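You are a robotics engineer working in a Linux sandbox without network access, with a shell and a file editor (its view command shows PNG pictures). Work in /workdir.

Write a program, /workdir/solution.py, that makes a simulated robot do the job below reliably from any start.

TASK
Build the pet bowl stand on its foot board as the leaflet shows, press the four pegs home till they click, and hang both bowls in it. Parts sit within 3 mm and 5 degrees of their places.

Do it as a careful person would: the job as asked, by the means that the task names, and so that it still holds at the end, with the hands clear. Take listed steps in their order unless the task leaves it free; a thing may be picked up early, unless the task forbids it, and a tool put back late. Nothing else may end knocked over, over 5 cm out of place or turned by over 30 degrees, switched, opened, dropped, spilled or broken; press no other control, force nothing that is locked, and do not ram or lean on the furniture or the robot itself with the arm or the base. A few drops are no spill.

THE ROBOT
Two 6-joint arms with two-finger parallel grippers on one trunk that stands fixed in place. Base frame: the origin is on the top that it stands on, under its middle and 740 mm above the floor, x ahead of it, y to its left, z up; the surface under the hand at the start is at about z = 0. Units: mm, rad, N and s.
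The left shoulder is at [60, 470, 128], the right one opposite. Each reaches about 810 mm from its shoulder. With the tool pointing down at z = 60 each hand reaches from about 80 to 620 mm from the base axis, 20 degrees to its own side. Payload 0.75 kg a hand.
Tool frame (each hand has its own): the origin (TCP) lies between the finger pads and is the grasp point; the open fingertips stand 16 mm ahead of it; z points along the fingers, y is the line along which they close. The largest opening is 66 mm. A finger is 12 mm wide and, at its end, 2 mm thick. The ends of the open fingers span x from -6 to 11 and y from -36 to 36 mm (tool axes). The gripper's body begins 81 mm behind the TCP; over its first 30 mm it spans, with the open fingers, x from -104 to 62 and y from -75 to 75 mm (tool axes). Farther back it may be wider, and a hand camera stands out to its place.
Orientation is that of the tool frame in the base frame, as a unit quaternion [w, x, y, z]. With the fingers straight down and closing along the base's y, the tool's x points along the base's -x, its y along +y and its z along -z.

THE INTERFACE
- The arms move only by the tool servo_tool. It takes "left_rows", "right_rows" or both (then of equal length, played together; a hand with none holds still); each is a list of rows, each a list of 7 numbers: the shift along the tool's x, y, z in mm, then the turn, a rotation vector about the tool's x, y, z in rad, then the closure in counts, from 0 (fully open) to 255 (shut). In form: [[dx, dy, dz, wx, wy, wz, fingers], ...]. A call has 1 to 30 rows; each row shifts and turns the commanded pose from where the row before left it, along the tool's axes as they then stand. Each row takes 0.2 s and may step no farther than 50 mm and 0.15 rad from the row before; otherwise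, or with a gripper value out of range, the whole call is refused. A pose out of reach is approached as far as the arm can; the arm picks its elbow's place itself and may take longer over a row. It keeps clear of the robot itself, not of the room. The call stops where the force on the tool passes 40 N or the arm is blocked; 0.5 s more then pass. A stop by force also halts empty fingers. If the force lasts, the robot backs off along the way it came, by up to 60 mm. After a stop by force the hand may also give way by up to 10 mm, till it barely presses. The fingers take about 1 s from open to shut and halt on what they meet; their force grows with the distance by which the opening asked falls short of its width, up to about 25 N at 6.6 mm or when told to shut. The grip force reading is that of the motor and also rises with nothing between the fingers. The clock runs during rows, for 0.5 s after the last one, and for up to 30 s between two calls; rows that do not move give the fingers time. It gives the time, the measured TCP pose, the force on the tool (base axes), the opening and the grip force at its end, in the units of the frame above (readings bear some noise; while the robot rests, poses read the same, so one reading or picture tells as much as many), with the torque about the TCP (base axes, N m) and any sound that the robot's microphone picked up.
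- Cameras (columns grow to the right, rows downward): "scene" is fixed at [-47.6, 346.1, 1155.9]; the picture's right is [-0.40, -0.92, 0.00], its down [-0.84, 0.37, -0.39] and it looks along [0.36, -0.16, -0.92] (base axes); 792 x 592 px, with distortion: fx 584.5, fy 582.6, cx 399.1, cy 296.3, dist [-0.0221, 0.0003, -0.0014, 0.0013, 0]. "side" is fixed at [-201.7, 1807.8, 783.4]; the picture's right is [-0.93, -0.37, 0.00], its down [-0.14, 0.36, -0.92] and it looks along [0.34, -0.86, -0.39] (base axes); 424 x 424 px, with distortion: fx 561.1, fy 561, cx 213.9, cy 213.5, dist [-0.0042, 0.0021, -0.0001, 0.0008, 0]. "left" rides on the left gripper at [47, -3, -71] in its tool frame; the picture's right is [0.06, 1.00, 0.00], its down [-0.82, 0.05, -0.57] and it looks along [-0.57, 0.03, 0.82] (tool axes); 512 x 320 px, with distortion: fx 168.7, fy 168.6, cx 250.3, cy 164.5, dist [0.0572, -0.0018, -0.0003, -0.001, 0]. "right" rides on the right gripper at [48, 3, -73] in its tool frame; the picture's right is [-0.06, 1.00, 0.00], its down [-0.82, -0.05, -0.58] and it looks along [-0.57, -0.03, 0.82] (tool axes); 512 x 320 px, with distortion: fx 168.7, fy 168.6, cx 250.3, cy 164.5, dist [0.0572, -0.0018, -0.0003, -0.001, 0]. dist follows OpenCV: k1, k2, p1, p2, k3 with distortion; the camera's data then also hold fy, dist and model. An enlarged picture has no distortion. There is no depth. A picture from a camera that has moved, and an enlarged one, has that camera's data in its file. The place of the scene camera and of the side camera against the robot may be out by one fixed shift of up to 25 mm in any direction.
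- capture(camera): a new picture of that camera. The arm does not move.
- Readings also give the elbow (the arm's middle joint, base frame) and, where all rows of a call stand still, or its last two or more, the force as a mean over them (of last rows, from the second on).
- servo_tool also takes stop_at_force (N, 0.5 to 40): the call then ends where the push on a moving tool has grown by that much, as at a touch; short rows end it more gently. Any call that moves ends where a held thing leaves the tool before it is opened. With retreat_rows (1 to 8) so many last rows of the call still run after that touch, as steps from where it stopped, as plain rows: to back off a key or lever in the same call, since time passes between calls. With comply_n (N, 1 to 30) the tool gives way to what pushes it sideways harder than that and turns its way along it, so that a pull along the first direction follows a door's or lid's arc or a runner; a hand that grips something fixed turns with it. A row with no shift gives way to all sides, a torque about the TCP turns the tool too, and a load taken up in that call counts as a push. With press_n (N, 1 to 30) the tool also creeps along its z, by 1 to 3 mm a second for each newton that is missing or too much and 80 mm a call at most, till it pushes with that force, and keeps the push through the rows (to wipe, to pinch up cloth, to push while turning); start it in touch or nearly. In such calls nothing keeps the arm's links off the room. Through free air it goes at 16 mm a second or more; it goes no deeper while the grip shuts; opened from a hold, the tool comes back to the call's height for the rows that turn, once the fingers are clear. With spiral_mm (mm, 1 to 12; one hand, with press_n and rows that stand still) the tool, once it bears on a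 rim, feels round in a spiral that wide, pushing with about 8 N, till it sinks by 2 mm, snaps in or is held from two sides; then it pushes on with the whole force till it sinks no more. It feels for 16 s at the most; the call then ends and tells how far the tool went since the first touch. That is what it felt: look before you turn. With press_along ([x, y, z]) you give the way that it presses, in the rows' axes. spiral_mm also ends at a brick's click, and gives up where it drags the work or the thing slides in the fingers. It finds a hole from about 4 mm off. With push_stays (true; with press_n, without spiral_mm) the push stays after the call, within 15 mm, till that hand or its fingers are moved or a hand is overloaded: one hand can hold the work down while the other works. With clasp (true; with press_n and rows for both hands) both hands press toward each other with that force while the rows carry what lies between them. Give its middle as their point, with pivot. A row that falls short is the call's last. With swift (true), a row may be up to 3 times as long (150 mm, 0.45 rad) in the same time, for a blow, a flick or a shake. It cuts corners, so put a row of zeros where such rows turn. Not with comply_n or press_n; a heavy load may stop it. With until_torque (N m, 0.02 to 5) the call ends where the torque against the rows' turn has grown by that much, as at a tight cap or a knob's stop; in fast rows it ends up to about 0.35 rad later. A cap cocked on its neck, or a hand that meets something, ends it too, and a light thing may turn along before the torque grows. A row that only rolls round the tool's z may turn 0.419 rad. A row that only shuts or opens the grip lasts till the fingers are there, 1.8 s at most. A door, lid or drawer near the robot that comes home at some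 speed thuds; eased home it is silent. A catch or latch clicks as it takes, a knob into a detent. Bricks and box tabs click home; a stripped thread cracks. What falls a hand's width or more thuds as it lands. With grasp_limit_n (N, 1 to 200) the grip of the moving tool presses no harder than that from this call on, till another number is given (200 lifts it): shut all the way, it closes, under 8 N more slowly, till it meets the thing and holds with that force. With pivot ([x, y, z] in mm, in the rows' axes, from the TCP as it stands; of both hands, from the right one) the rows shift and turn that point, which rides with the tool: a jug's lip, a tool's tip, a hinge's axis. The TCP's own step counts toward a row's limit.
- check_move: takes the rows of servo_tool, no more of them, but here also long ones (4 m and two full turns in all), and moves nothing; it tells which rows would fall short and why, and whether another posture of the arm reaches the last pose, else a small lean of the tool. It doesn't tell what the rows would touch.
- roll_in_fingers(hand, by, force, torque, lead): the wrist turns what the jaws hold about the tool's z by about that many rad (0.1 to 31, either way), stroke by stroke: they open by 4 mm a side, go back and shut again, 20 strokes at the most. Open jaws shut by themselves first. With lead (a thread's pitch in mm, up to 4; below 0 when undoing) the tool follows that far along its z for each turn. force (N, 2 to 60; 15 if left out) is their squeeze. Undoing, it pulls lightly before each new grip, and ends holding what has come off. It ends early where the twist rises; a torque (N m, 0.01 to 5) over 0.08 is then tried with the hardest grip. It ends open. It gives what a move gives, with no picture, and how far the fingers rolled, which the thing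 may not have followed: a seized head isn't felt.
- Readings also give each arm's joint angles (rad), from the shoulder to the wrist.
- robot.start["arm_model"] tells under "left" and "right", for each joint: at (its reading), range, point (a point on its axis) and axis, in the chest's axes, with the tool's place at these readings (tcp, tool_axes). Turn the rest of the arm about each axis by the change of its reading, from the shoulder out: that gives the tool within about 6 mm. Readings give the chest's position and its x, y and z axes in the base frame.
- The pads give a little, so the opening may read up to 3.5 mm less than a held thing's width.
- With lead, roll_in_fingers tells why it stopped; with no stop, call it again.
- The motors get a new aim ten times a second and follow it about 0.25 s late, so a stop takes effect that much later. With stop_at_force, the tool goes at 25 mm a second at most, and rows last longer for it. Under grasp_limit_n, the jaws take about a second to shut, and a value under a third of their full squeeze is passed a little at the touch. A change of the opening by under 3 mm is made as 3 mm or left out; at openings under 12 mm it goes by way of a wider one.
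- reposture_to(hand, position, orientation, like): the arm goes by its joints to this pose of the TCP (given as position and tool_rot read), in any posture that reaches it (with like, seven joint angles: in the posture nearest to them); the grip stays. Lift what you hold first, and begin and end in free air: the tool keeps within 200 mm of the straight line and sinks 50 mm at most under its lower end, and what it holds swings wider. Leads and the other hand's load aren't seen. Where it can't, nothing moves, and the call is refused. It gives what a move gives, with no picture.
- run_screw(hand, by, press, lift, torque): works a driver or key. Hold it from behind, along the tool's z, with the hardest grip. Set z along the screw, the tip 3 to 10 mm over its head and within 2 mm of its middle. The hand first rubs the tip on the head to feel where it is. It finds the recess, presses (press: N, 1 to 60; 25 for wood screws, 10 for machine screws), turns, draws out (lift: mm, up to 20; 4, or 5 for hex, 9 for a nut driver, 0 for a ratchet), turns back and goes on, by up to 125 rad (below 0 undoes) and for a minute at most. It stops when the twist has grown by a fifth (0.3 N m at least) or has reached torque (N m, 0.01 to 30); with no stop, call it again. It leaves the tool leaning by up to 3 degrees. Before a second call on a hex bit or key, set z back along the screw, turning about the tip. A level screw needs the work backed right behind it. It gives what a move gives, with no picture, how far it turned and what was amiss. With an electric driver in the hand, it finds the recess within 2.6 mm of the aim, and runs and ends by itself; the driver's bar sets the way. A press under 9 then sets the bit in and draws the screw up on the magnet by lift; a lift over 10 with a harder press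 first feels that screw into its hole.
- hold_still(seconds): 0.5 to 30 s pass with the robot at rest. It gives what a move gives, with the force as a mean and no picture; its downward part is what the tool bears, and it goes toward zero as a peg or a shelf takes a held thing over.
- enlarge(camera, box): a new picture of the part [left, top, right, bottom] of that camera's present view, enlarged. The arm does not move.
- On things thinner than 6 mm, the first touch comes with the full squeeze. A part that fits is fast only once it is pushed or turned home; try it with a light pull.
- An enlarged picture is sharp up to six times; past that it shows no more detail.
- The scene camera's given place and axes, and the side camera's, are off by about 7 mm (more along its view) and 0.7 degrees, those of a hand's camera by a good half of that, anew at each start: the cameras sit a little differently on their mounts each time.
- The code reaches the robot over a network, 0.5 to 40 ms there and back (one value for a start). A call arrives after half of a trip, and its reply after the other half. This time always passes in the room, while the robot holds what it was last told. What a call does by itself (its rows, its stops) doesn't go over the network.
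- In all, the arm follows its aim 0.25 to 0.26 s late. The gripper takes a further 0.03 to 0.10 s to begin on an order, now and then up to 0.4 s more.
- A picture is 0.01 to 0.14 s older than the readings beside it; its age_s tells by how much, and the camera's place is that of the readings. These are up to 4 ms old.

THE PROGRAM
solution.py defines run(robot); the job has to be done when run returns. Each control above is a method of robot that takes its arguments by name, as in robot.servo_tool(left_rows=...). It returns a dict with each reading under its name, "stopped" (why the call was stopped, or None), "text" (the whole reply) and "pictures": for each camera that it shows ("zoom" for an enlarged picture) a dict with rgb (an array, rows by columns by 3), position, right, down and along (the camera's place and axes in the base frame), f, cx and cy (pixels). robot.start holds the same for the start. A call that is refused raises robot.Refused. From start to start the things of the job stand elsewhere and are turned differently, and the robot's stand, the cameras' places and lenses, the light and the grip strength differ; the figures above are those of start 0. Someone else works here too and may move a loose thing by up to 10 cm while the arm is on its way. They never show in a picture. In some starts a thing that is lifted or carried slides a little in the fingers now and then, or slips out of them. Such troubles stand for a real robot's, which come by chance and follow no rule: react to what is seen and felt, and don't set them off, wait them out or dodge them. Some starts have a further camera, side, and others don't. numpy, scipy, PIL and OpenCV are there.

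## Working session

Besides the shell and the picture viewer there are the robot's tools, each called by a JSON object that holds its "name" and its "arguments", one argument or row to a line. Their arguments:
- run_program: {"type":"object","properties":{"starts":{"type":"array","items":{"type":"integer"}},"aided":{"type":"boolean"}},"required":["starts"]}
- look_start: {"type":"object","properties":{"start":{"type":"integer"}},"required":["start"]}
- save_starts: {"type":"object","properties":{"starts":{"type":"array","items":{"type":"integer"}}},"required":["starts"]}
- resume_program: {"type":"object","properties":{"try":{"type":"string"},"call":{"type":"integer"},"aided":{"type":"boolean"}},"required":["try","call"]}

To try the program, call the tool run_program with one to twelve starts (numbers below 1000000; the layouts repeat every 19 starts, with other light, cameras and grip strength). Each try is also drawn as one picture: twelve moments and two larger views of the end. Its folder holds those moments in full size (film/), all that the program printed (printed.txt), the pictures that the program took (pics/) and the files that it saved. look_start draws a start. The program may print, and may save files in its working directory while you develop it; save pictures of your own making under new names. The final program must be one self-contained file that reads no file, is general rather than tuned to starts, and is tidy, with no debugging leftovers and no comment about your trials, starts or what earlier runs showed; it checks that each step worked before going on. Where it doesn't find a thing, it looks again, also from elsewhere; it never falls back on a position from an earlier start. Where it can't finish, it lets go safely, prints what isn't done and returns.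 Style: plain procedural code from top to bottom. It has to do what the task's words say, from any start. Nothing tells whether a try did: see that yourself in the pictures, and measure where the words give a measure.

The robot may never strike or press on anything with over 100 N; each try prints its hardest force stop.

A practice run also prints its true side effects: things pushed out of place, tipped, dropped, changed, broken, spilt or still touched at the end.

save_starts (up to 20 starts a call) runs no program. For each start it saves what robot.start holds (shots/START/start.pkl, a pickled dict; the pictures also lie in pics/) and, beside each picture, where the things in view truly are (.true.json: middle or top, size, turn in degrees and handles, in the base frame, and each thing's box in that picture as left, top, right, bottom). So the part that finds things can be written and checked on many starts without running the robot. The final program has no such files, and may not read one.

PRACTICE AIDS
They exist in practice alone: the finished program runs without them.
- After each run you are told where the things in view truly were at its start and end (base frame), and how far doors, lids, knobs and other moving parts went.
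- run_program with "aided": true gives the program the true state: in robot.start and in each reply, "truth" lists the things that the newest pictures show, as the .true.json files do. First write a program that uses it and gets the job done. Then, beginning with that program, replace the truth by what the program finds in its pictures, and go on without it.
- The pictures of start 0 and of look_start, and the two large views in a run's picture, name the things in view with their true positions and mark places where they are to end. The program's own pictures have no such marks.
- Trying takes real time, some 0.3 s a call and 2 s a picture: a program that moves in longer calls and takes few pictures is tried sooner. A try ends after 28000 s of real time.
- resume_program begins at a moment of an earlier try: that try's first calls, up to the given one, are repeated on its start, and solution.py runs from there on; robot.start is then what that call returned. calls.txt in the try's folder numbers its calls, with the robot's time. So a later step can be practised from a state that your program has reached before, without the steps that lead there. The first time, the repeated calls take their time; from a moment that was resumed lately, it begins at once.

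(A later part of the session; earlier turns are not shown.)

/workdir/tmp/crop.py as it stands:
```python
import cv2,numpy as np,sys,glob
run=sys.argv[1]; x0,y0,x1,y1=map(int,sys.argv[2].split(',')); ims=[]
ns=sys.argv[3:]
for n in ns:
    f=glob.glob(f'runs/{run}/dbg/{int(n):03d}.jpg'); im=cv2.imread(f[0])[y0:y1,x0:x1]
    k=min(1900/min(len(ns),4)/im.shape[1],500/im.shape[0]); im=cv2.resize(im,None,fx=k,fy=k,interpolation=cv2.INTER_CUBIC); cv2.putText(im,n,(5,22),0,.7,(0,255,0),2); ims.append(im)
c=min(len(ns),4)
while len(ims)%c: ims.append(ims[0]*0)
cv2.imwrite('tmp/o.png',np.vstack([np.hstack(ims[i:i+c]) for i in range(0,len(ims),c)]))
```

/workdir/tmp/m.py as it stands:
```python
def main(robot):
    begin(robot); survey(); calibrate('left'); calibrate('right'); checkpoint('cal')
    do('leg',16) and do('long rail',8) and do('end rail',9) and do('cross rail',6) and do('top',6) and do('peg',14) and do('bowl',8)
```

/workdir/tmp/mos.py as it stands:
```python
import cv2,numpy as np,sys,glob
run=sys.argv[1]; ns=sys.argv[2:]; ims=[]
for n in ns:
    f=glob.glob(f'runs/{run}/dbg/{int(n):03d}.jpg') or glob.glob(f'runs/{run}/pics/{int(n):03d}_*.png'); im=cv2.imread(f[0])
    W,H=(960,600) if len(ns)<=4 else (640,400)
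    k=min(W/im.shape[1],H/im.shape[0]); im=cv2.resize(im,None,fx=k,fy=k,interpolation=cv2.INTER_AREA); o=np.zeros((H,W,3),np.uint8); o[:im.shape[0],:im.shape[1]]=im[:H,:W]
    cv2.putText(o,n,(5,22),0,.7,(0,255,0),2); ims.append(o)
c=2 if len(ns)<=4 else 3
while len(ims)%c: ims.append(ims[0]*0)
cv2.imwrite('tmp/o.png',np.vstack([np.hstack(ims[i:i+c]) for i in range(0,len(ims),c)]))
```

```bash
cd /workdir && ls runs/023_start2/dbg | awk -F. '$1>=340 && $1<=425' | tr '\n' ' '; awk '$1>=357 && $1<=370' runs/023_start2/dbg.txt | cut -c1-150;  python3 tmp/mos.py 023_start2 369 370 381 382
```

```text
341.jpg 342.jpg 343.jpg 345.jpg 346.jpg 347.jpg 351.jpg 352.jpg 355.jpg 356.jpg 358.jpg 359.jpg 360.jpg 365.jpg 366.jpg 369.jpg 370.jpg 372.jpg 373.jpg 374.jpg 377.jpg 378.jpg 381.jpg 382.jpg 384.jpg 385.jpg 386.jpg 390.jpg 391.jpg 395.jpg 396.jpg 398.jpg 399.jpg 400.jpg 404.jpg 405.jpg 408.jpg 409.jpg 411.jpg 412.jpg 413.jpg 415.jpg 416.jpg 422.jpg 423.jpg 425.jpg 357   411 slide left . 0.1 -> None 
357   411   lower None [ 1.2  0.5 26.6  0.2  2.2 -0.1] [31.7 21.5] F [1.2, -0.8, 3.5]
358   411    obs right board True 0.89 [ 0.  -0.   0.1  0.  -0.  -0. ] prior [0.2 0.2 0.2 0.1 0.1 0.1]
358   411    obs right leg 1 True 0.86 [-0.3 -0.1  0.1 -0.1 -0.1  0.2] prior [0.3 0.2 0.2 0.2 0.3 0.3]
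358   411    obs right long rail 1 True 0.95 [-0.9 -0.6 -0.7 -0.9  0.2 -0.1] prior [0.4 0.3 0.3 0.4 0.1 0.1]
359   411    obs left  board True 1.00 [ 0.1  0.4 -0.2  0.1 -0.1 -0.1] prior [0.4 0.3 0.3 0.1 0.1 0.1]
359   411    obs left  long rail 1 True 0.99 [ 0.3  0.  -0.  -0.  -0.2 -0. ] prior [0.4 0.1 0.2 0.4 0.1 0.1]
359   411    obs left  long rail 2 True 0.90 [-0.3  0.1  0.1  0.   0.1  0. ] prior [0.5 0.2 0.3 0.1 0.1 0.1]
360   411    obs scene board True 0.92 [-0.1 -0.3 -0.1  0.   0.   0.1] prior [0.1 0.1 0.3 0.1 0.  0. ]
360   411    obs scene leg 1 True 0.91 [ 0.1 -0.4  0.  -0.  -0.  -0.1] prior [0.3 0.1 0.3 0.2 0.3 0.3]
360   411    obs scene long rail 1 True 0.94 [ 0.4 -0.2  0.1 -0.6  0.   0.2] prior [0.3 0.2 0.4 0.4 0.1 0.1]
364   415   settle True 4 [-0.6 -1.  -1.4 -0.6 -0.5  0. ] -> [ 0.1 -0.1  0.3 -0.2 -0.2 -0. ]
365   415    obs right board True 0.90 [-0.1 -0.   0.1  0.   0.   0. ] prior [0.2 0.2 0.2 0.1 0.1 0.1]
365   415    obs right leg 1 True 0.88 [-0.  -0.2 -0.1 -0.1  0.   0.3] prior [0.3 0.2 0.2 0.2 0.3 0.3]
365   415    obs right long rail 1 True 0.95 [-0.6 -0.6 -0.6 -0.7  0.3 -0. ] prior [0.4 0.3 0.4 0.4 0.1 0.1]
366   415    obs left  board True 1.00 [ 0.1  0.2 -0.3  0.1 -0.1 -0.1] prior [0.4 0.3 0.3 0.1 0.1 0.1]
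366   415    obs left  long rail 1 True 0.98 [ 0.2  0.  -0.1 -0.  -0.  -0.1] prior [0.4 0.1 0.2 0.3 0.1 0.1]
366   415   settle True 0 [ 0.2 -0.2  0.1 -0.2 -0.3 -0.1] -> [ 0.2 -0.2  0.1 -0.2 -0.3 -0.1]
366   415   lined -133.0 tilt 18 [ 2.1  0.1 25.9 -0.   1.8  0.1] [30.1 21.7] F [-3.3, 7.3, -1.8]
367   417   dip 7.1 None [ 4.1  1.9 25.3 -0.2  1.6  0.1] [29.  21.6] F [-3.5, 9.7, 6.2]
368   418   dip 6.0 None [ 4.4  2.2 25.4 -0.1  1.5  0.1] [28.9 21.9] F [-3.5, 5.6, 10.2]
369   418    obs right board True 0.90 [-0.1 -0.5 -0.1 -0.   0.1 -0. ] prior [0.2 0.2 0.2 0.1 0.1 0.1]
369   418    obs right leg 1 True 0.90 [-0.3  0.6  0.  -0.3 -0.2  0.2] prior [0.3 0.2 0.2 0.2 0.3 0.3]
369   418    obs right long rail 1 True 0.96 [-0.8 -1.  -0.8 -0.5  0.3 -0.6] prior [0.8 0.3 1.5 0.4 4.  0.4]
370   418    obs left  board True 1.00 [ 0.  -0.1 -0.2  0.  -0.1 -0. ] prior [0.5 0.2 0.3 0.1 0.1 0.1]
370   418    obs left  long rail 1 True 0.99 [ 0.3  0.1  0.  -0.  -0.1 -0.2] prior [0.5 0.2 0.3 0.3 0.2 0.2]
370   418    obs left  long rail 2 True 0.88 [-0.8  0.2  0.2  0.   0.1  0.1] prior [0.6 0.2 0.4 0.1 0.1 0.1]
370   418   lower out [1 0] 0 [ 4.4  1.8 25.2 -0.2  1.6 -0.3] [29.  21.5]
```

View /workdir/tmp/o.png

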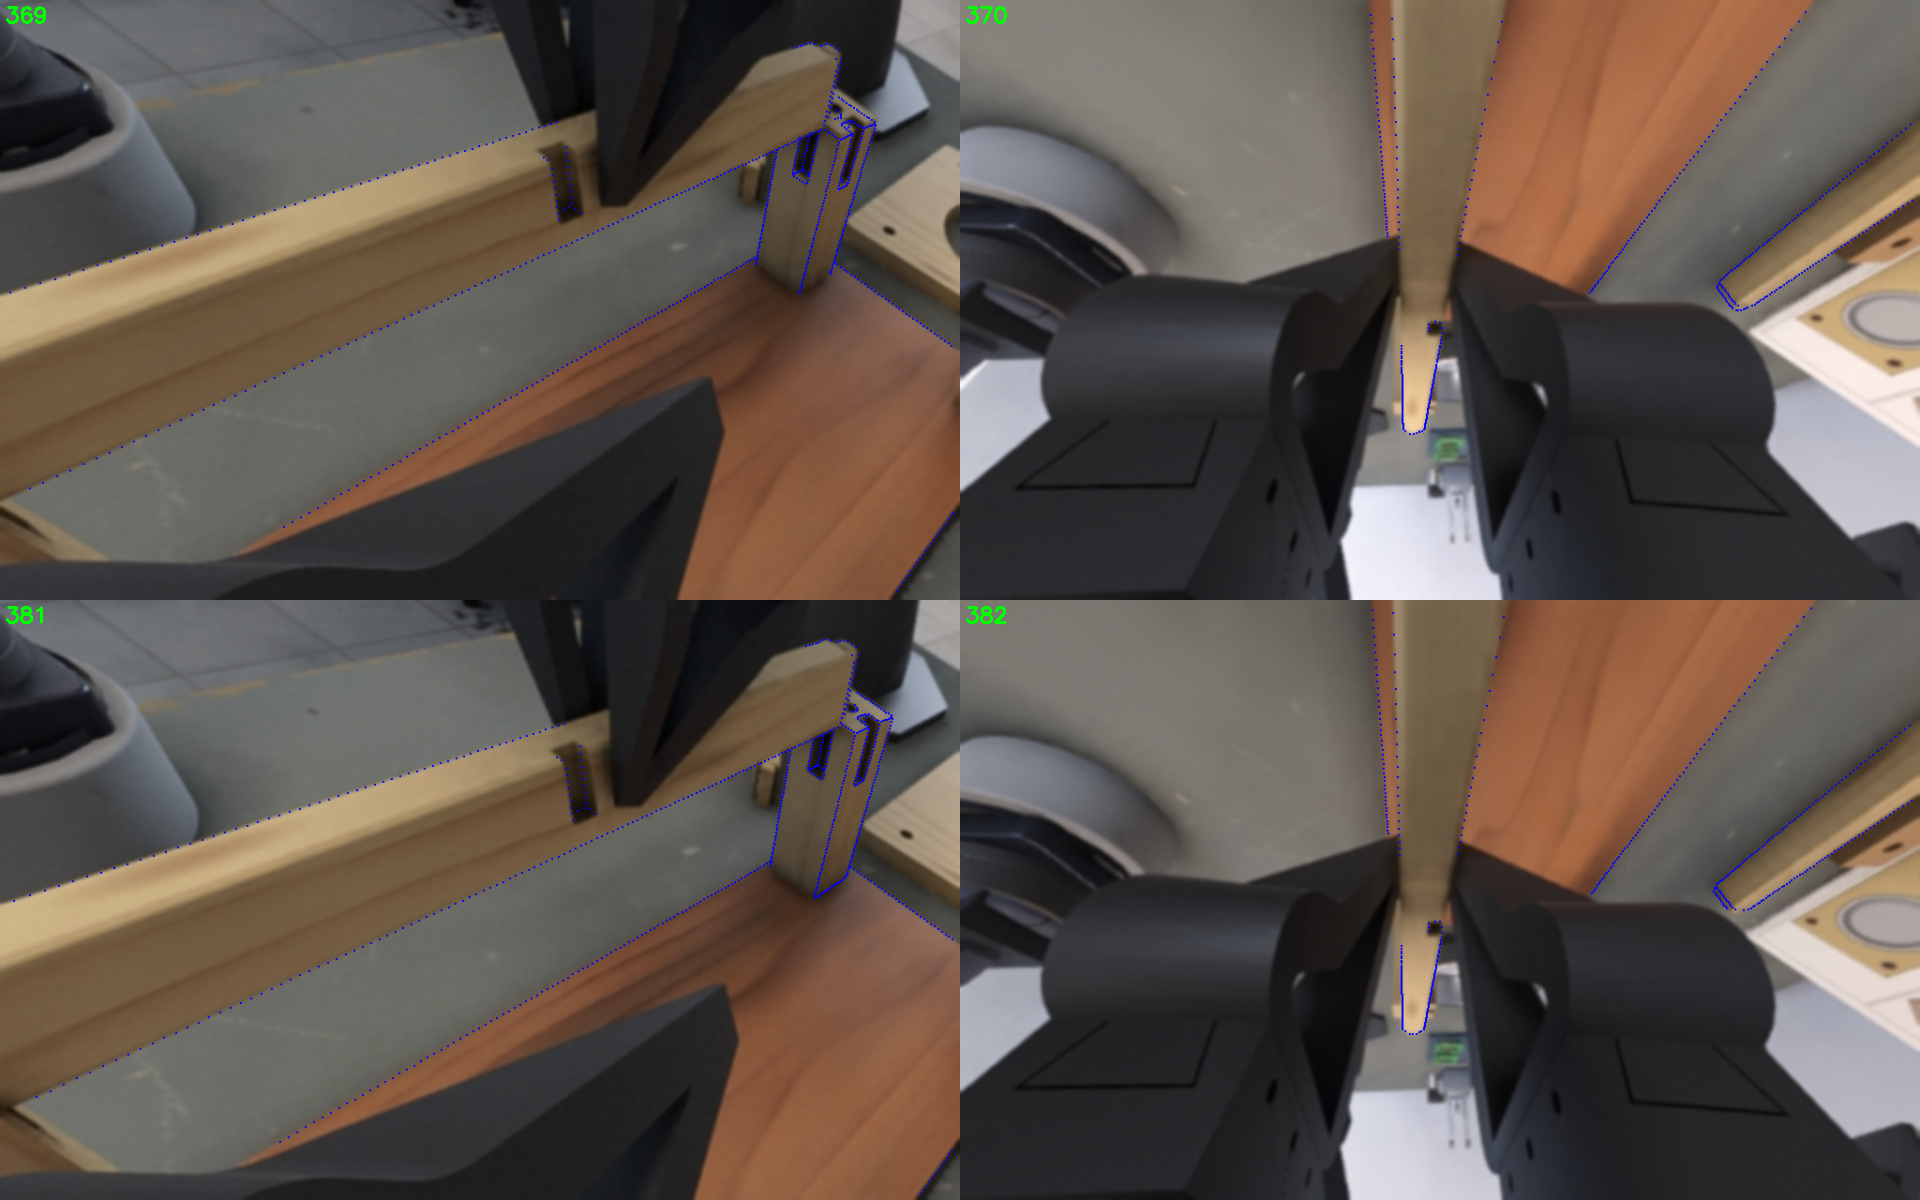

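```bash
cd /workdir && python3 tmp/crop.py 023_start2 780,20,1000,240 365 369 377 381 390 395 404 408
```

```text
(no output)
```

View /workdir/tmp/o.png

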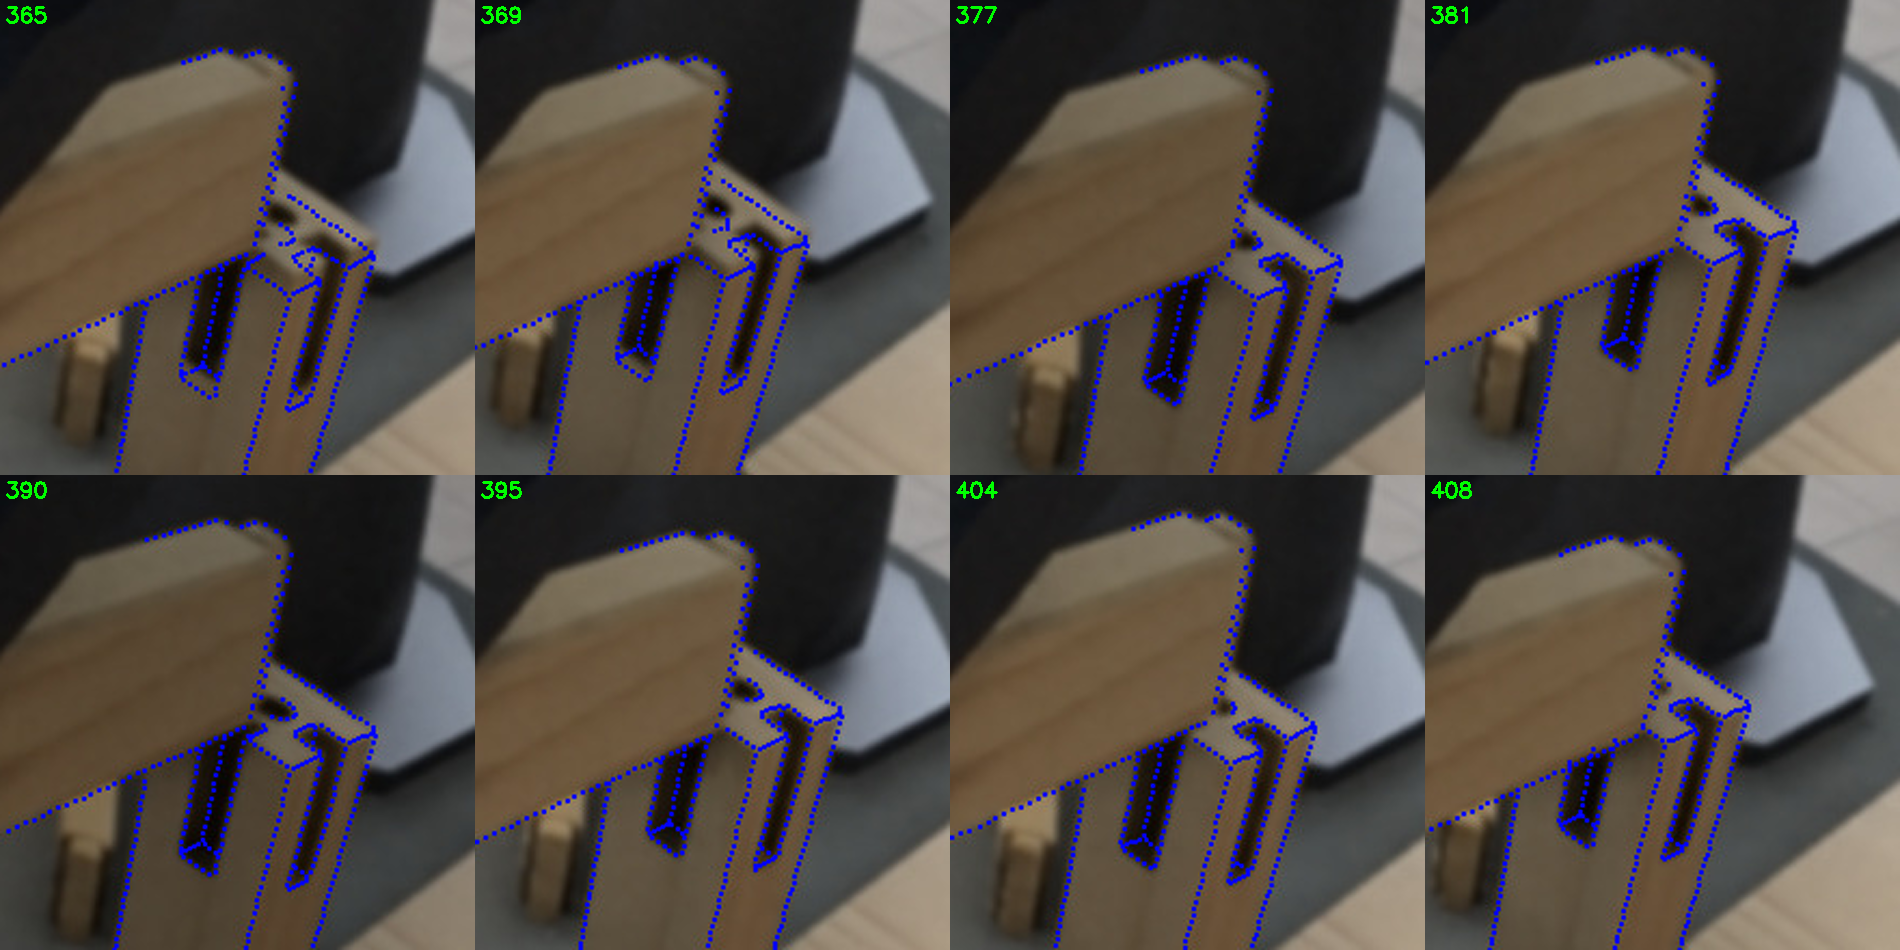

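```bash
cd /workdir; ls; wc -l src/*.py tmp/m.py tmp/dev.py
```

```text
build.sh
pics
runs
shots
solution.py
src
start0
tmp
   157 src/a_kin.py
    68 src/b_solid.py
   133 src/c_fit.py
   187 src/d_loc.py
    99 src/e_parts.py
   133 src/f_find.py
   200 src/g_belief.py
   238 src/h_move.py
   175 src/i_map.py
   255 src/j_plan.py
   510 src/k_skill.py
    12 src/tools.py
    71 src/x_dev.py
     3 tmp/m.py
    42 tmp/dev.py
  2283 total
```

```bash
cd /workdir; cat src/k_skill.py
```

```text
# ---------------------------------------------------------------- taking hold, passing on and letting go

def recheck(view, name, slack):
    """Observes a part; if it is not where it was thought to be, searches for it within a slack."""
    seen = observe(view, name)
    if seen is False:
        before = state['cov'].copy()
        loosen(name, slack)
        seen = observe(view, name, least=0.7)
        if not seen:
            state['cov'] = before
    return seen


def in_grip(name, shift, turn):
    """A spread given along and about the axes of the tool that holds a part."""
    return spread(things[name]['T'], shift, turn, pose(PINCH))


def sight(camera, name, slack):
    """Takes a close picture of a part, to correct where it and the things around it are."""
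    view = take_picture(camera, corners_of(name, 20), 4)
    seen = recheck(view, name, slack)
    if seen and camera in SIDE:
        for other in nearby(camera, 3):
            if other != name:
                observe(view, other, least=0.7)
    return seen, view


def close_in(hand, name, grasp, opening):
    """Brings the open fingers round a part, looking on the way; tells what went wrong, if anything."""
    set_fingers(hand, opening)
    goal = solve(hand, backed(locate(name) @ grasp['T'], STANDOFF), None, 0.05)
    trouble = 'out of reach' if goal is None else travel(hand, goal)
    for distance in (22, 0):
        if trouble:
            return trouble
        seen, view = sight(hand, name, spread(locate(name), (12, 12, 2), (2, 2, 8)))
        if seen is None:
            seen, view = sight('scene', name, spread(locate(name), (12, 12, 1), (1, 1, 8)))
        if seen is False:
            return 'not there'
        if seen and distance and 'twins' in SHAPES[kind_of(name)] and settle_twin(view, name):
            return 'turned otherwise'
        trouble = slide(hand, backed(locate(name) @ grasp['T'], distance + 2), 0.4 if distance else 0.15)
    if not trouble:
        sight(hand, name, doubt(3, 3))
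        settle(hand, locate(name) @ grasp['T'], PINCH, (1.5, 1.2, 2.5, 2.5))
    return trouble


def take(hand, name, grasp):
    """Shuts the fingers on a part and lets it ride with the hand; tells if they met it."""
    if abs(grip(hand, 0) - grasp['width'] + 1.5) > 4.5:
        return False
    rehang(name, hand, 0)
    loosen(name, in_grip(name, (1, 4, 1), (4, 2, 4)))
    expect(name, hand, inv(grasp['T']), spread(inv(grasp['T']), (50, 0.4, 50), (0.7, 50, 1.2), pose(PINCH)))
    things[name]['width'] = arms[hand]['width']
    return True


def back_off(hand, distance=STANDOFF):
    """Draws the open hand back along its fingers."""
    for way in (distance, distance / 2):
        trouble = slide(hand, backed(locate(hand), way), 0.3)
        if trouble != 'out of reach':
            return trouble
    return slide(hand, raised(locate(hand), 30), 0.3)


def still_held(hand):
    """Tells if the fingers still hold their part, and marks it lost if not."""
    name = held(hand)
    if arms[hand]['width'] > min(things[name]['width'] - 4, 0.5 * things[name]['width']):
        return True
    rehang(name, None, 0)
    things[name]['lost'] = True
    return False


def see_load(hand):
    """Looks at how a part sits in the fingers, in which it may have slid and swung."""
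    name = held(hand)
    loosen(name, in_grip(name, (1.5, 0.1, 1.5), (0.1, 2, 0.3)))
    return sight(hand, name, in_grip(name, (7, 0.3, 7), (1, 12, 1)))[0]


def pick(step):
    hand, name = step['hand'], step['name']
    withdraw(RESTING, [OTHER[hand]])
    trouble = close_in(hand, name, step['grasp'], step['opening'])
    if trouble == 'not there':
        things[name]['lost'] = True
    if not trouble and not take(hand, name, step['grasp']):
        grip(hand, step['opening'])
        back_off(hand)
        loosen(name, spread(locate(name), (5, 5, 0.5), (0.5, 0.5, 8)))
        trouble = 'missed'
    if trouble:
        return trouble
    trouble = slide(hand, raised(locate(hand), 50), 0.3)
    if not still_held(hand):
        return 'slipped out'
    see_load(hand)
    return trouble


def pass_on(step):
    giver, taker, name = step['hand'], OTHER[step['hand']], held(step['hand'])
    trouble = travel(giver, solve(giver, step['at'] @ inv(things[name]['T']), None, 0.03))
    if not still_held(giver):
        return 'slipped out'
    see_load(giver)
    opening = min(66, step['grasp']['width'] + 24)
    trouble = trouble or close_in(taker, name, step['grasp'], opening)
    if not trouble and not take(taker, name, step['grasp']):
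        grip(taker, opening)
        trouble = 'missed'
    if trouble:
        if gap(locate(taker), locate(name) @ step['grasp']['T'])[0] < 40:
            back_off(taker)
        return trouble
    grip(giver, min(66, arms[giver]['width'] + 24))
    back_off(giver)
    withdraw(RESTING, [giver])
    if not still_held(taker):
        return 'slipped out'
    see_load(taker)
    return None


def let_go(hand, opening, parent):
    """Takes the push off a part, opens the fingers and backs off."""
    name, q = held(hand), arms[hand]['q']
    play({hand: [q + lag(hand, q, np.zeros(6))] * 2})
    rehang(name, parent, 0)
    grip(hand, opening)
    back_off(hand)
    return name


def put_down(step):
    hand, name = step['hand'], held(step['hand'])
    withdraw(RESTING, [OTHER[hand]])
    tool_at = lambda height: raised(step['at'], height) @ inv(things[name]['T'])
    trouble = travel(hand, solve(hand, tool_at(45), None, 0.03))
    if not still_held(hand):
        return 'slipped out'
    see_load(hand)
    trouble = trouble or slide(hand, tool_at(4), 0.2)
    if trouble:
        return trouble
    settle(hand, tool_at(3), PINCH, (6, 1.5, 2, 10), 3)
    dip(hand, PINCH, locate(name)[2, 3] - step['at'][2, 3] + 1)
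    let_go(hand, step['opening'], None)
    loosen(name, spread(locate(name), (2, 2, 2), (3, 3, 4)))
    rest = pose(locate(name)[:3, 3] * [1, 1, 0] + step['at'][2, 3] * EZ, step['at'][:3, :3])
    expect(name, None, rest, spread(rest, (1e3, 1e3, 0.3), (0.5, 0.5, 1e3)))
    if sight(hand, name, spread(rest, (10, 10, 1), (1, 1, 15)))[0] is False:
        things[name]['lost'] = True
    return None


# ---------------------------------------------------------------- fitting a part into its seat

def dip(hand, point, distance):
    """Lowers a point of the tool by the shoulder alone, so that the other joints stay stuck where they are."""
    q = arms[hand]['q']
    start = ik(hand, arms[hand]['aim'], q)
    aim = start.copy()
    aim[1] = max(start[1] + 0.002, q[1] - distance / jacobian(hand, joints(hand), point)[2, 1] + lag(hand, q, np.ones(6))[1])
    return play({hand: [start + share * (aim - start) for share in (0.5, 0.8, 1, 1)]})


def bear_down(hand, T, point, force, rows=4):
    """Commands the tool to T and so much farther that, held up there, it pushes straight down with this force."""
    q, start = solve(hand, T, joints(hand), 0.0), ik(hand, arms[hand]['aim'], arms[hand]['q'])
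    if q is None:
        return 'out of reach'
    J = jacobian(hand, q, point)
    ways = np.sign(np.linalg.solve(J, [0, 0, -1, 0, 0, 0]) * [0, 1, 1, 0, 1, 0])
    aim = q - arms[hand]['offsets'] + lag(hand, q, ways) - force * J[2] / STIFFNESS / 1000
    return play({hand: [start + (aim - start) * min(1.0, (k + 1) / rows) for k in range(rows + 1)]})


def push_of(hand):
    return state['reply'][hand + '_contact_force'][2]


def feet_of(kind):
    """The points of a part that have to find their way down."""
    x, _, z = SHAPES[kind]['half']
    level = [(3 - x, 0), (x - 3, 0)] if 'rail' in kind else CORNERS if kind == 'top' else [(0, 0)]
    return np.c_[level, np.full(len(level), -z)]


def misfit(name, index):
    """How far each foot of a part is from where it belongs."""
    feet = feet_of(kind_of(name))
    return apply(locate(name), feet) - apply(seat_pose(index), feet)


def proud(name, index):
    return misfit(name, index)[:, 2]


def over_seat(name, index, height, aside=(0, 0), foot=None, rise=0.0):
    """The tool pose that holds a part so high above its seat; or one foot of a rail, with the other end higher by rise."""
    lean = np.eye(4) if foot is None else pose(foot, rot(EY * rise / (2 * foot[0]))) @ pose(-foot)
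    return seat_pose(index, foot) @ pose((*aside, height)) @ lean @ inv(things[name]['T'])


def watch(hand, name, index, busy):
    """Takes an empty hand to where its camera sees a seat from the side, past the solids of the busy arm; tells if it could."""
    rng, seat, feet, lens = np.random.default_rng(0), seat_pose(index), feet_of(kind_of(name)), state['lens'][hand]
    walls, blinds = walls_of(room_bodies()), walls_of(room_bodies([name]) + busy)
    points = apply(seat, np.vstack([feet * [share, share, 1] + EZ * (SEATS[index]['depth'] + up) for share in (1, 0.6) for up in (3, 16)]))
    target, mount, found, best = points.mean(0), things[hand + ' camera']['T'], [], None
    for turn, slope, distance, u, v in rng.uniform((-1.9, 0.3, 200, -1.0, -0.6), (1.9, 0.9, 600, 1.0, 0.2), (1500, 5)):
        back = unit(rot(EZ * turn) @ unit((SHOULDER[hand] - target) * [1, 1, 0]) + EZ * slope)
        eye = facing(target + back * distance, -back, rng.normal(size=3)) @ inv(facing((0, 0, 0), (u, v, 1), EY))
        q = solve(hand, eye @ inv(mount), None, 0.15)
        if q is not None:
            endwise = len(feet) == 2 and (back @ seat[:3, 0]) ** 2
            found.append((distance / 300 + 2 * endwise + 0.3 * u * u + strain(q) + 0.3 * np.abs(q - joints(hand)).max(), q, eye))
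    for cost, q, eye in sorted(found, key=lambda f: f[0])[:80]:
        if best is None or cost < best[0]:
            own = walls_of(hand_bodies(eye @ inv(mount), arms[hand]['width'])[:8], 3)
            seen = in_picture(lens, project(dict(lens, T=eye), points), 20) & ~screened(np.concatenate([blinds, own]), points, eye[:3, 3])
            cost += 4 * (1 - seen.mean())
            if seen.mean() > 0.4 and (best is None or cost < best[0]) and room_at(hand, q, walls) > 35 and room_at(hand, q, walls_of(busy), enough=70) >= 70:
                best = cost, q
    return best is not None and not travel(hand, best[1])


def dragged(other, name):
    """Tells if a held rail reaches into another part, which then gives way to it."""
    return things[name]['parent'] in SIDE and 'rail' in kind_of(name) and clearance(part_bodies(name), walls_of(part_bodies(other))) < -1


def see_fit(name, index, cameras):
    """Looks at a part and its seat together, with each camera that faces them; tells if the part was seen."""
    mouth = [apply(locate('board'), p) + EZ * (SEATS[index]['depth'] - SHAPES[kind_of(name)]['half'][2]) for _, p in SEATS[index]['mates']]
    points = np.vstack([corners_of(name, 5)] + [np.array(mouth) + 25 * way * e for way in (1, -1) for e in (EX, EY)])
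    mates, seen = [state['seated'][m] for m, _ in SEATS[index]['mates']], False
    for camera, most in cameras:
        lens, ahead = state['lens'][camera], apply(inv(locate(camera + ' camera')), points)
        if camera in SIDE and (in_picture(lens, pixels(lens, ahead)) & (np.linalg.norm(ahead, axis=1) < 750)).mean() < 0.2:
            continue
        view = take_picture(camera, points, most)
        for other in dict.fromkeys(['board'] + mates + [name] + nearby(camera, 3) * (most == 1)):
            if other in ('board', name) or not dragged(other, name):
                seen |= bool(observe(view, other, least=0.65)) and other == name
    return seen


def reseat(index):
    """Forgets all about a built-in part but that it is in its seat, with the play that it has there."""
    seat, name = SEATS[index], state['seated'][index]
    if seat['kind'] == 'leg':
        hang(name, 'board', seat['T'].copy(), spread(seat['T'], (0.35, 0.35, 0.15), (0.7, 0.7, 0.8), seat['T'] @ pose(-45 * EZ)))
    elif seat['kind'] == 'top':
        loosen(name, doubt((0.8, 0.8, 0.1), (0.05, 0.05, 0.3)))
    else:
        turn = np.degrees(1 / np.array(SHAPES[seat['kind']]['half']))
        hang(name, 'board', seat['T'].copy(), doubt((1.2, 1.2, 0.2), (0.2 * turn[1], 0.2 * turn[0], min(turn[0], 1.0))))


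def shaken(hand, index, shift):
    """Allows for what a touch may have moved."""
    loosen(hand, WOBBLE)
    loosen('board', spread(locate('board'), (shift, shift, 0), (0, 0, shift / 3)))
    for mate in {m for m, _ in SEATS[index]['mates']} - {0}:
        reseat(mate)


def feel_in(hand, width, force):
    """Presses straight down and feels round for the opening, then takes the push off."""
    row = [0, 0, 0, 0, 0, 0, arms[hand]['closure']]
    note_reply(state['robot'].servo_tool(**{hand + '_rows': [row] * 2}, press_n=force, spiral_mm=width,
                                         press_along=(-locate(hand)[2, :3]).tolist()))
    reset_command(hand)


def line_up(hand, name, index, goal, foot):
    """Holds a foot of a part just above where goal() puts it, so that a dip brings it there; tells if it could."""
    length = SHAPES[kind_of(name)]['half'][0]
    within = (0.6, 1.3, min(1.5, np.degrees(1.5 / length)), min(1.5, np.degrees(1.0 / length)))
    for cameras in ([(OTHER[hand], 6), (hand, 1), ('scene', 6)], [(OTHER[hand], 6), (hand, 4)]):
        see_fit(name, index, cameras)
        q, point = solve(hand, goal(), joints(hand), 0.0), apply(things[name]['T'], foot)
        if q is None:
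            return False
        q[1] -= 3.5 / max(120, -jacobian(hand, q, point)[2, 1])
        settle(hand, things[hand + ' base']['T'] @ fk(hand, q) @ things[hand]['T'], point, within)
    return True


def held_up(hand, name, index):
    """After a move down, tells which feet have been held up, so that they swung in the fingers."""
    before = proud(name, index)
    loosen(name, in_grip(name, (0.7, 0.1, 0.7), (0.1, 4, 0.3)))
    see_fit(name, index, [(OTHER[hand], 6), (hand, 1)])
    swing = proud(name, index) - before
    return swing - swing.mean() > 1.5


def feet_out(hand, name, index):
    """After a move down, tells which feet have not gone in, and if one is stuck."""
    stuck = held_up(hand, name, index)
    return proud(name, index) > SEATS[index]['depth'] - np.where(stuck, 6, 2.6), stuck.any()


def lower(hand, name, index, height):
    """Lets a part down in its seat, step by step, till it is at a height or sinks no more; tells which feet are out."""
    stalls, out = 0, np.zeros(len(proud(name, index)), bool)
    while stalls < 3 and not out.any() and proud(name, index).mean() > height + 1.0:
        before = proud(name, index).mean()
        if slide(hand, over_seat(name, index, max(height - 1 - stalls, before - 9)), 0.1, free=False):
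            break
        pushes = push_of(hand) > 12
        out, stuck = feet_out(hand, name, index)
        stalls += (proud(name, index).mean() > before - 1) + 2 * pushes + 3 * stuck
    return out


def insert(hand, name, index):
    """From above its seat, lines a leg or a peg up and lowers it in; tells what went wrong, if anything."""
    kind, depth, height = kind_of(name), SEATS[index]['depth'], LET_GO_ABOVE.get(kind_of(name), 0)
    rng, foot = np.random.default_rng(len(state['mishaps'])), feet_of(kind)[0]
    for attempt in range(6):
        aside = rng.normal(0, 0.5, 2) * (attempt > 0)
        trouble = slide(hand, over_seat(name, index, depth + 6, aside), 0.15, free=not attempt)
        if not still_held(hand):
            return 'slipped out'
        if trouble or not line_up(hand, name, index, lambda: over_seat(name, index, depth, aside), foot):
            return trouble or 'out of reach'
        point = apply(things[name]['T'], foot)
        for _ in range(2):
            if proud(name, index)[0] > depth - 2.8:
                dip(hand, point, proud(name, index)[0] - depth + 4.5)
        if feet_out(hand, name, index)[0].any():
            feel_in(hand, 5, 6)
            if not still_held(hand):
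                return 'slipped out'
            shaken(hand, index, 2)
            see_load(hand)
            see_fit(name, index, [(OTHER[hand], 6), (hand, 1), ('scene', 6)])
        if proud(name, index)[0] < depth - 2.6:
            lower(hand, name, index, height)
            if proud(name, index)[0] < height + 5:
                return None
        shaken(hand, index, 0.5)
    return 'does not go in'


def insert_rail(hand, name, index):
    """Puts a rail into its two slots aslant, one end after the other, each with its shoulder held clear."""
    depth, feet = SEATS[index]['depth'], feet_of(kind_of(name))
    farther = np.argmax(np.linalg.norm(apply(seat_pose(index), feet) - SHOULDER[hand], axis=1))
    out, misses = np.ones(2, bool), [0, 0]
    for _ in range(12):
        end = farther if out.all() else out.argmax()
        aside = -np.sign(feet[end, 0]) * 1.1, (0, 1.3, -1.3, 2.6, -2.6, 0.7, -0.7)[misses[end] % 7]
        goal = lambda height=depth: over_seat(name, index, height, aside, feet[end], 9 if out.all() else -10)
        trouble = slide(hand, goal(depth + 4), 0.15, free=False)
        if not still_held(hand):
            return 'slipped out'
        if trouble or tilt_of(goal()) > 55 or not line_up(hand, name, index, goal, feet[end]):
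            return trouble or 'out of reach'
        for _ in range(2):
            if proud(name, index)[end] > depth - 3.5 and push_of(hand) < 10:
                dip(hand, apply(things[name]['T'], feet[end]), proud(name, index)[end] - depth + 5)
        out = feet_out(hand, name, index)[0]
        misses[end] += out[end]
        if not out.any():
            out = lower(hand, name, index, 2)
            if not out.any():
                return None
        if out[end]:
            shaken(hand, index, 0.3)
    return 'does not go in'


def lay_on(hand, name, index):
    """Lines the top or a bowl up just above where it is to rest, and lets it down."""
    height, feet = LET_GO_ABOVE.get(kind_of(name), 0), feet_of(kind_of(name))
    for attempt in range(3):
        trouble = slide(hand, over_seat(name, index, height + 6), 0.15, free=not attempt)
        if not still_held(hand):
            return 'slipped out'
        if trouble or not line_up(hand, name, index, lambda: over_seat(name, index, height + 0.5), feet.mean(0)):
            return trouble or 'out of reach'
        if proud(name, index).min() > height + 1:
            dip(hand, apply(things[name]['T'], feet.mean(0)), proud(name, index).min() - height - 0.3)
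        if np.linalg.norm(misfit(name, index)[:, :2], axis=1).max() < 0.5 * LEEWAY[kind_of(name)]:
            break
    return None


def pressing_pose(hand, target):
    """The best posture, with its cost, in which a hand's shut fingertips stand on a point; they lean only as far as the reach needs."""
    out, walls, found = unit((target - SHOULDER[hand]) * [1, 1, 0]), walls_of(room_bodies()), []
    for lean, roll in itertools.product((0, 8, 16, 24, 31, 38), range(0, 360, 45)):
        T = facing(target, out * np.tan(np.radians(lean)) - EZ, np.cross(EZ, out)) @ turned(EZ, roll)
        tip = FINGERTIP - EX * np.clip(30 * T[2, 0], -3.5, 3.5)
        low, high = (solve(hand, raised(T @ pose(-tip), up)) for up in (0, 40))
        if low is not None and high is not None:
            found.append(((lean / 25) ** 2 + strain(high) + 0.1 * np.abs(high - joints(hand)).max(), hand, T @ pose(-tip), tip))
    clear = (f for f in sorted(found, key=lambda f: f[0]) if room_at(hand, solve(hand, raised(f[2], 8)), walls, 0) > 4)
    return next(clear, (np.inf, None, None, None))


def clicked():
    return 'click' in state['reply']['text'].lower()


def press(hand, name, index):
    """Presses straight down on the highest foot of a part with shut fingertips, harder each time, till it is home.

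    Tells which hand did it and if there was a click."""
    kind, end = kind_of(name), proud(name, index).argmax()
    x, _, z = feet_of(kind)[end]
    point = np.array([np.sign(x) * (abs(x) - 20), 0, -z]) + (10, -10, 0) * np.array(kind == 'leg')
    aimed = apply(locate(name), point)
    _, presser, T, tip = min((pressing_pose(h, aimed) for h in SIDE), key=lambda option: option[0] + 0.4 * (option[1] != hand))
    if presser is None:
        return hand, False
    if room_at(presser, solve(presser, T), walls_of(arm_bodies(OTHER[presser])), 0, enough=70) < 70:
        withdraw(RESTING, [OTHER[presser]])
    goal, click = lambda height: pose(apply(locate(name), point) - aimed + EZ * height) @ T, False
    if travel(presser, solve(presser, raised(T, 40))):
        return hand, False
    see_fit(name, index, [(presser, 1)])
    grip(presser, 0)
    if not slide(presser, goal(6), 0.15):
        see_fit(name, index, [(presser, 1)])
        settle(presser, goal(3), tip, (1.0, 1.5, 3, 10))
        dip(presser, tip, 4)
        for force in PUSHES[kind]:
            stopped = bear_down(presser, goal(-proud(name, index)[end]), tip, force)
            click = clicked()
            if stopped or click:
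                break
    slide(presser, raised(locate(presser), 45), 0.2, free=False)
    grip(presser, 66)
    return presser, click


def inspect(hand, name, index):
    """With the hand off it, finds how a part has come to rest in its seat; tells if it showed there."""
    fall = 1 + max(0, proud(name, index).max()) / 2
    shaken(hand, index, 0.7)
    things[name]['T'] = inv(locate('board')) @ blend(locate(name), seat_pose(index), 0.7 * (fall > 2))
    x, y, _ = SHAPES[kind_of(name)]['half']
    loosen(name, doubt((1.5, 1.5, fall), np.minimum(np.degrees([fall / y, fall / x, 1.5 / x]), (2, 7, 2))))
    seen = see_fit(name, index, [(OTHER[hand], 6), (hand, 1), ('scene', 6)])
    _, _, cov = relative(name, 'board')
    if (not seen or np.sqrt(cov[2, 2] + cov[4, 4] * x * x) > 0.9) and watch(hand, name, index, arm_bodies(OTHER[hand])):
        seen |= see_fit(name, index, [(hand, 1), (hand, 6)])
    return seen


def make_sure(hand, name, index):
    """Checks a part that has been let go in its seat, and presses it home if it stands proud; tells what is wrong, if anything."""
    kind, click = kind_of(name), False
    for attempt in range(4):
        if not inspect(hand, name, index) and not click:
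            things[name]['lost'] = True
            return 'not in its seat'
        off, high = np.linalg.norm(misfit(name, index)[:, :2], axis=1).max(), proud(name, index).max()
        if off > LEEWAY[kind] + 0.2 * high or high > max(SEATS[index]['depth'] - 3, 4):
            return 'beside its seat'
        if click or kind not in PUSHES or (high < 1.5 and (kind != 'peg' or attempt)):
            return None
        hand, click = press(hand, name, index)
    return 'does not go home'


def place(step):
    hand, index, name = step['hand'], step['seat'], held(step['hand'])
    kind, depth = kind_of(name), SEATS[index]['depth']
    turn_frame(name, step['turn'])
    withdraw(RESTING, [OTHER[hand]])
    trouble = travel(hand, solve(hand, over_seat(name, index, depth + 30), None, 0.03))
    if not still_held(hand):
        return 'slipped out'
    if trouble:
        return trouble
    see_load(hand)
    low = solve(hand, over_seat(name, index, depth / 2), joints(hand), 0.0)
    watch(OTHER[hand], name, index, arm_bodies(hand, low) + arm_bodies(hand))
    see_fit(name, index, [(hand, 1), ('scene', 6), (OTHER[hand], 1)])
    trouble = (insert_rail if 'rail' in kind else insert if kind in ('leg', 'peg') else lay_on)(hand, name, index)
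    if trouble:
        if held(hand):
            slide(hand, raised(locate(hand), depth + 25 - proud(name, index).min()), 0.15, free=False)
            shaken(hand, index, 1)
        return trouble
    let_go(hand, step['opening'], 'board')
    trouble = make_sure(hand, name, index)
    if trouble:
        rehang(name, None, 0)
    else:
        state['seated'][index] = name
    return trouble
```

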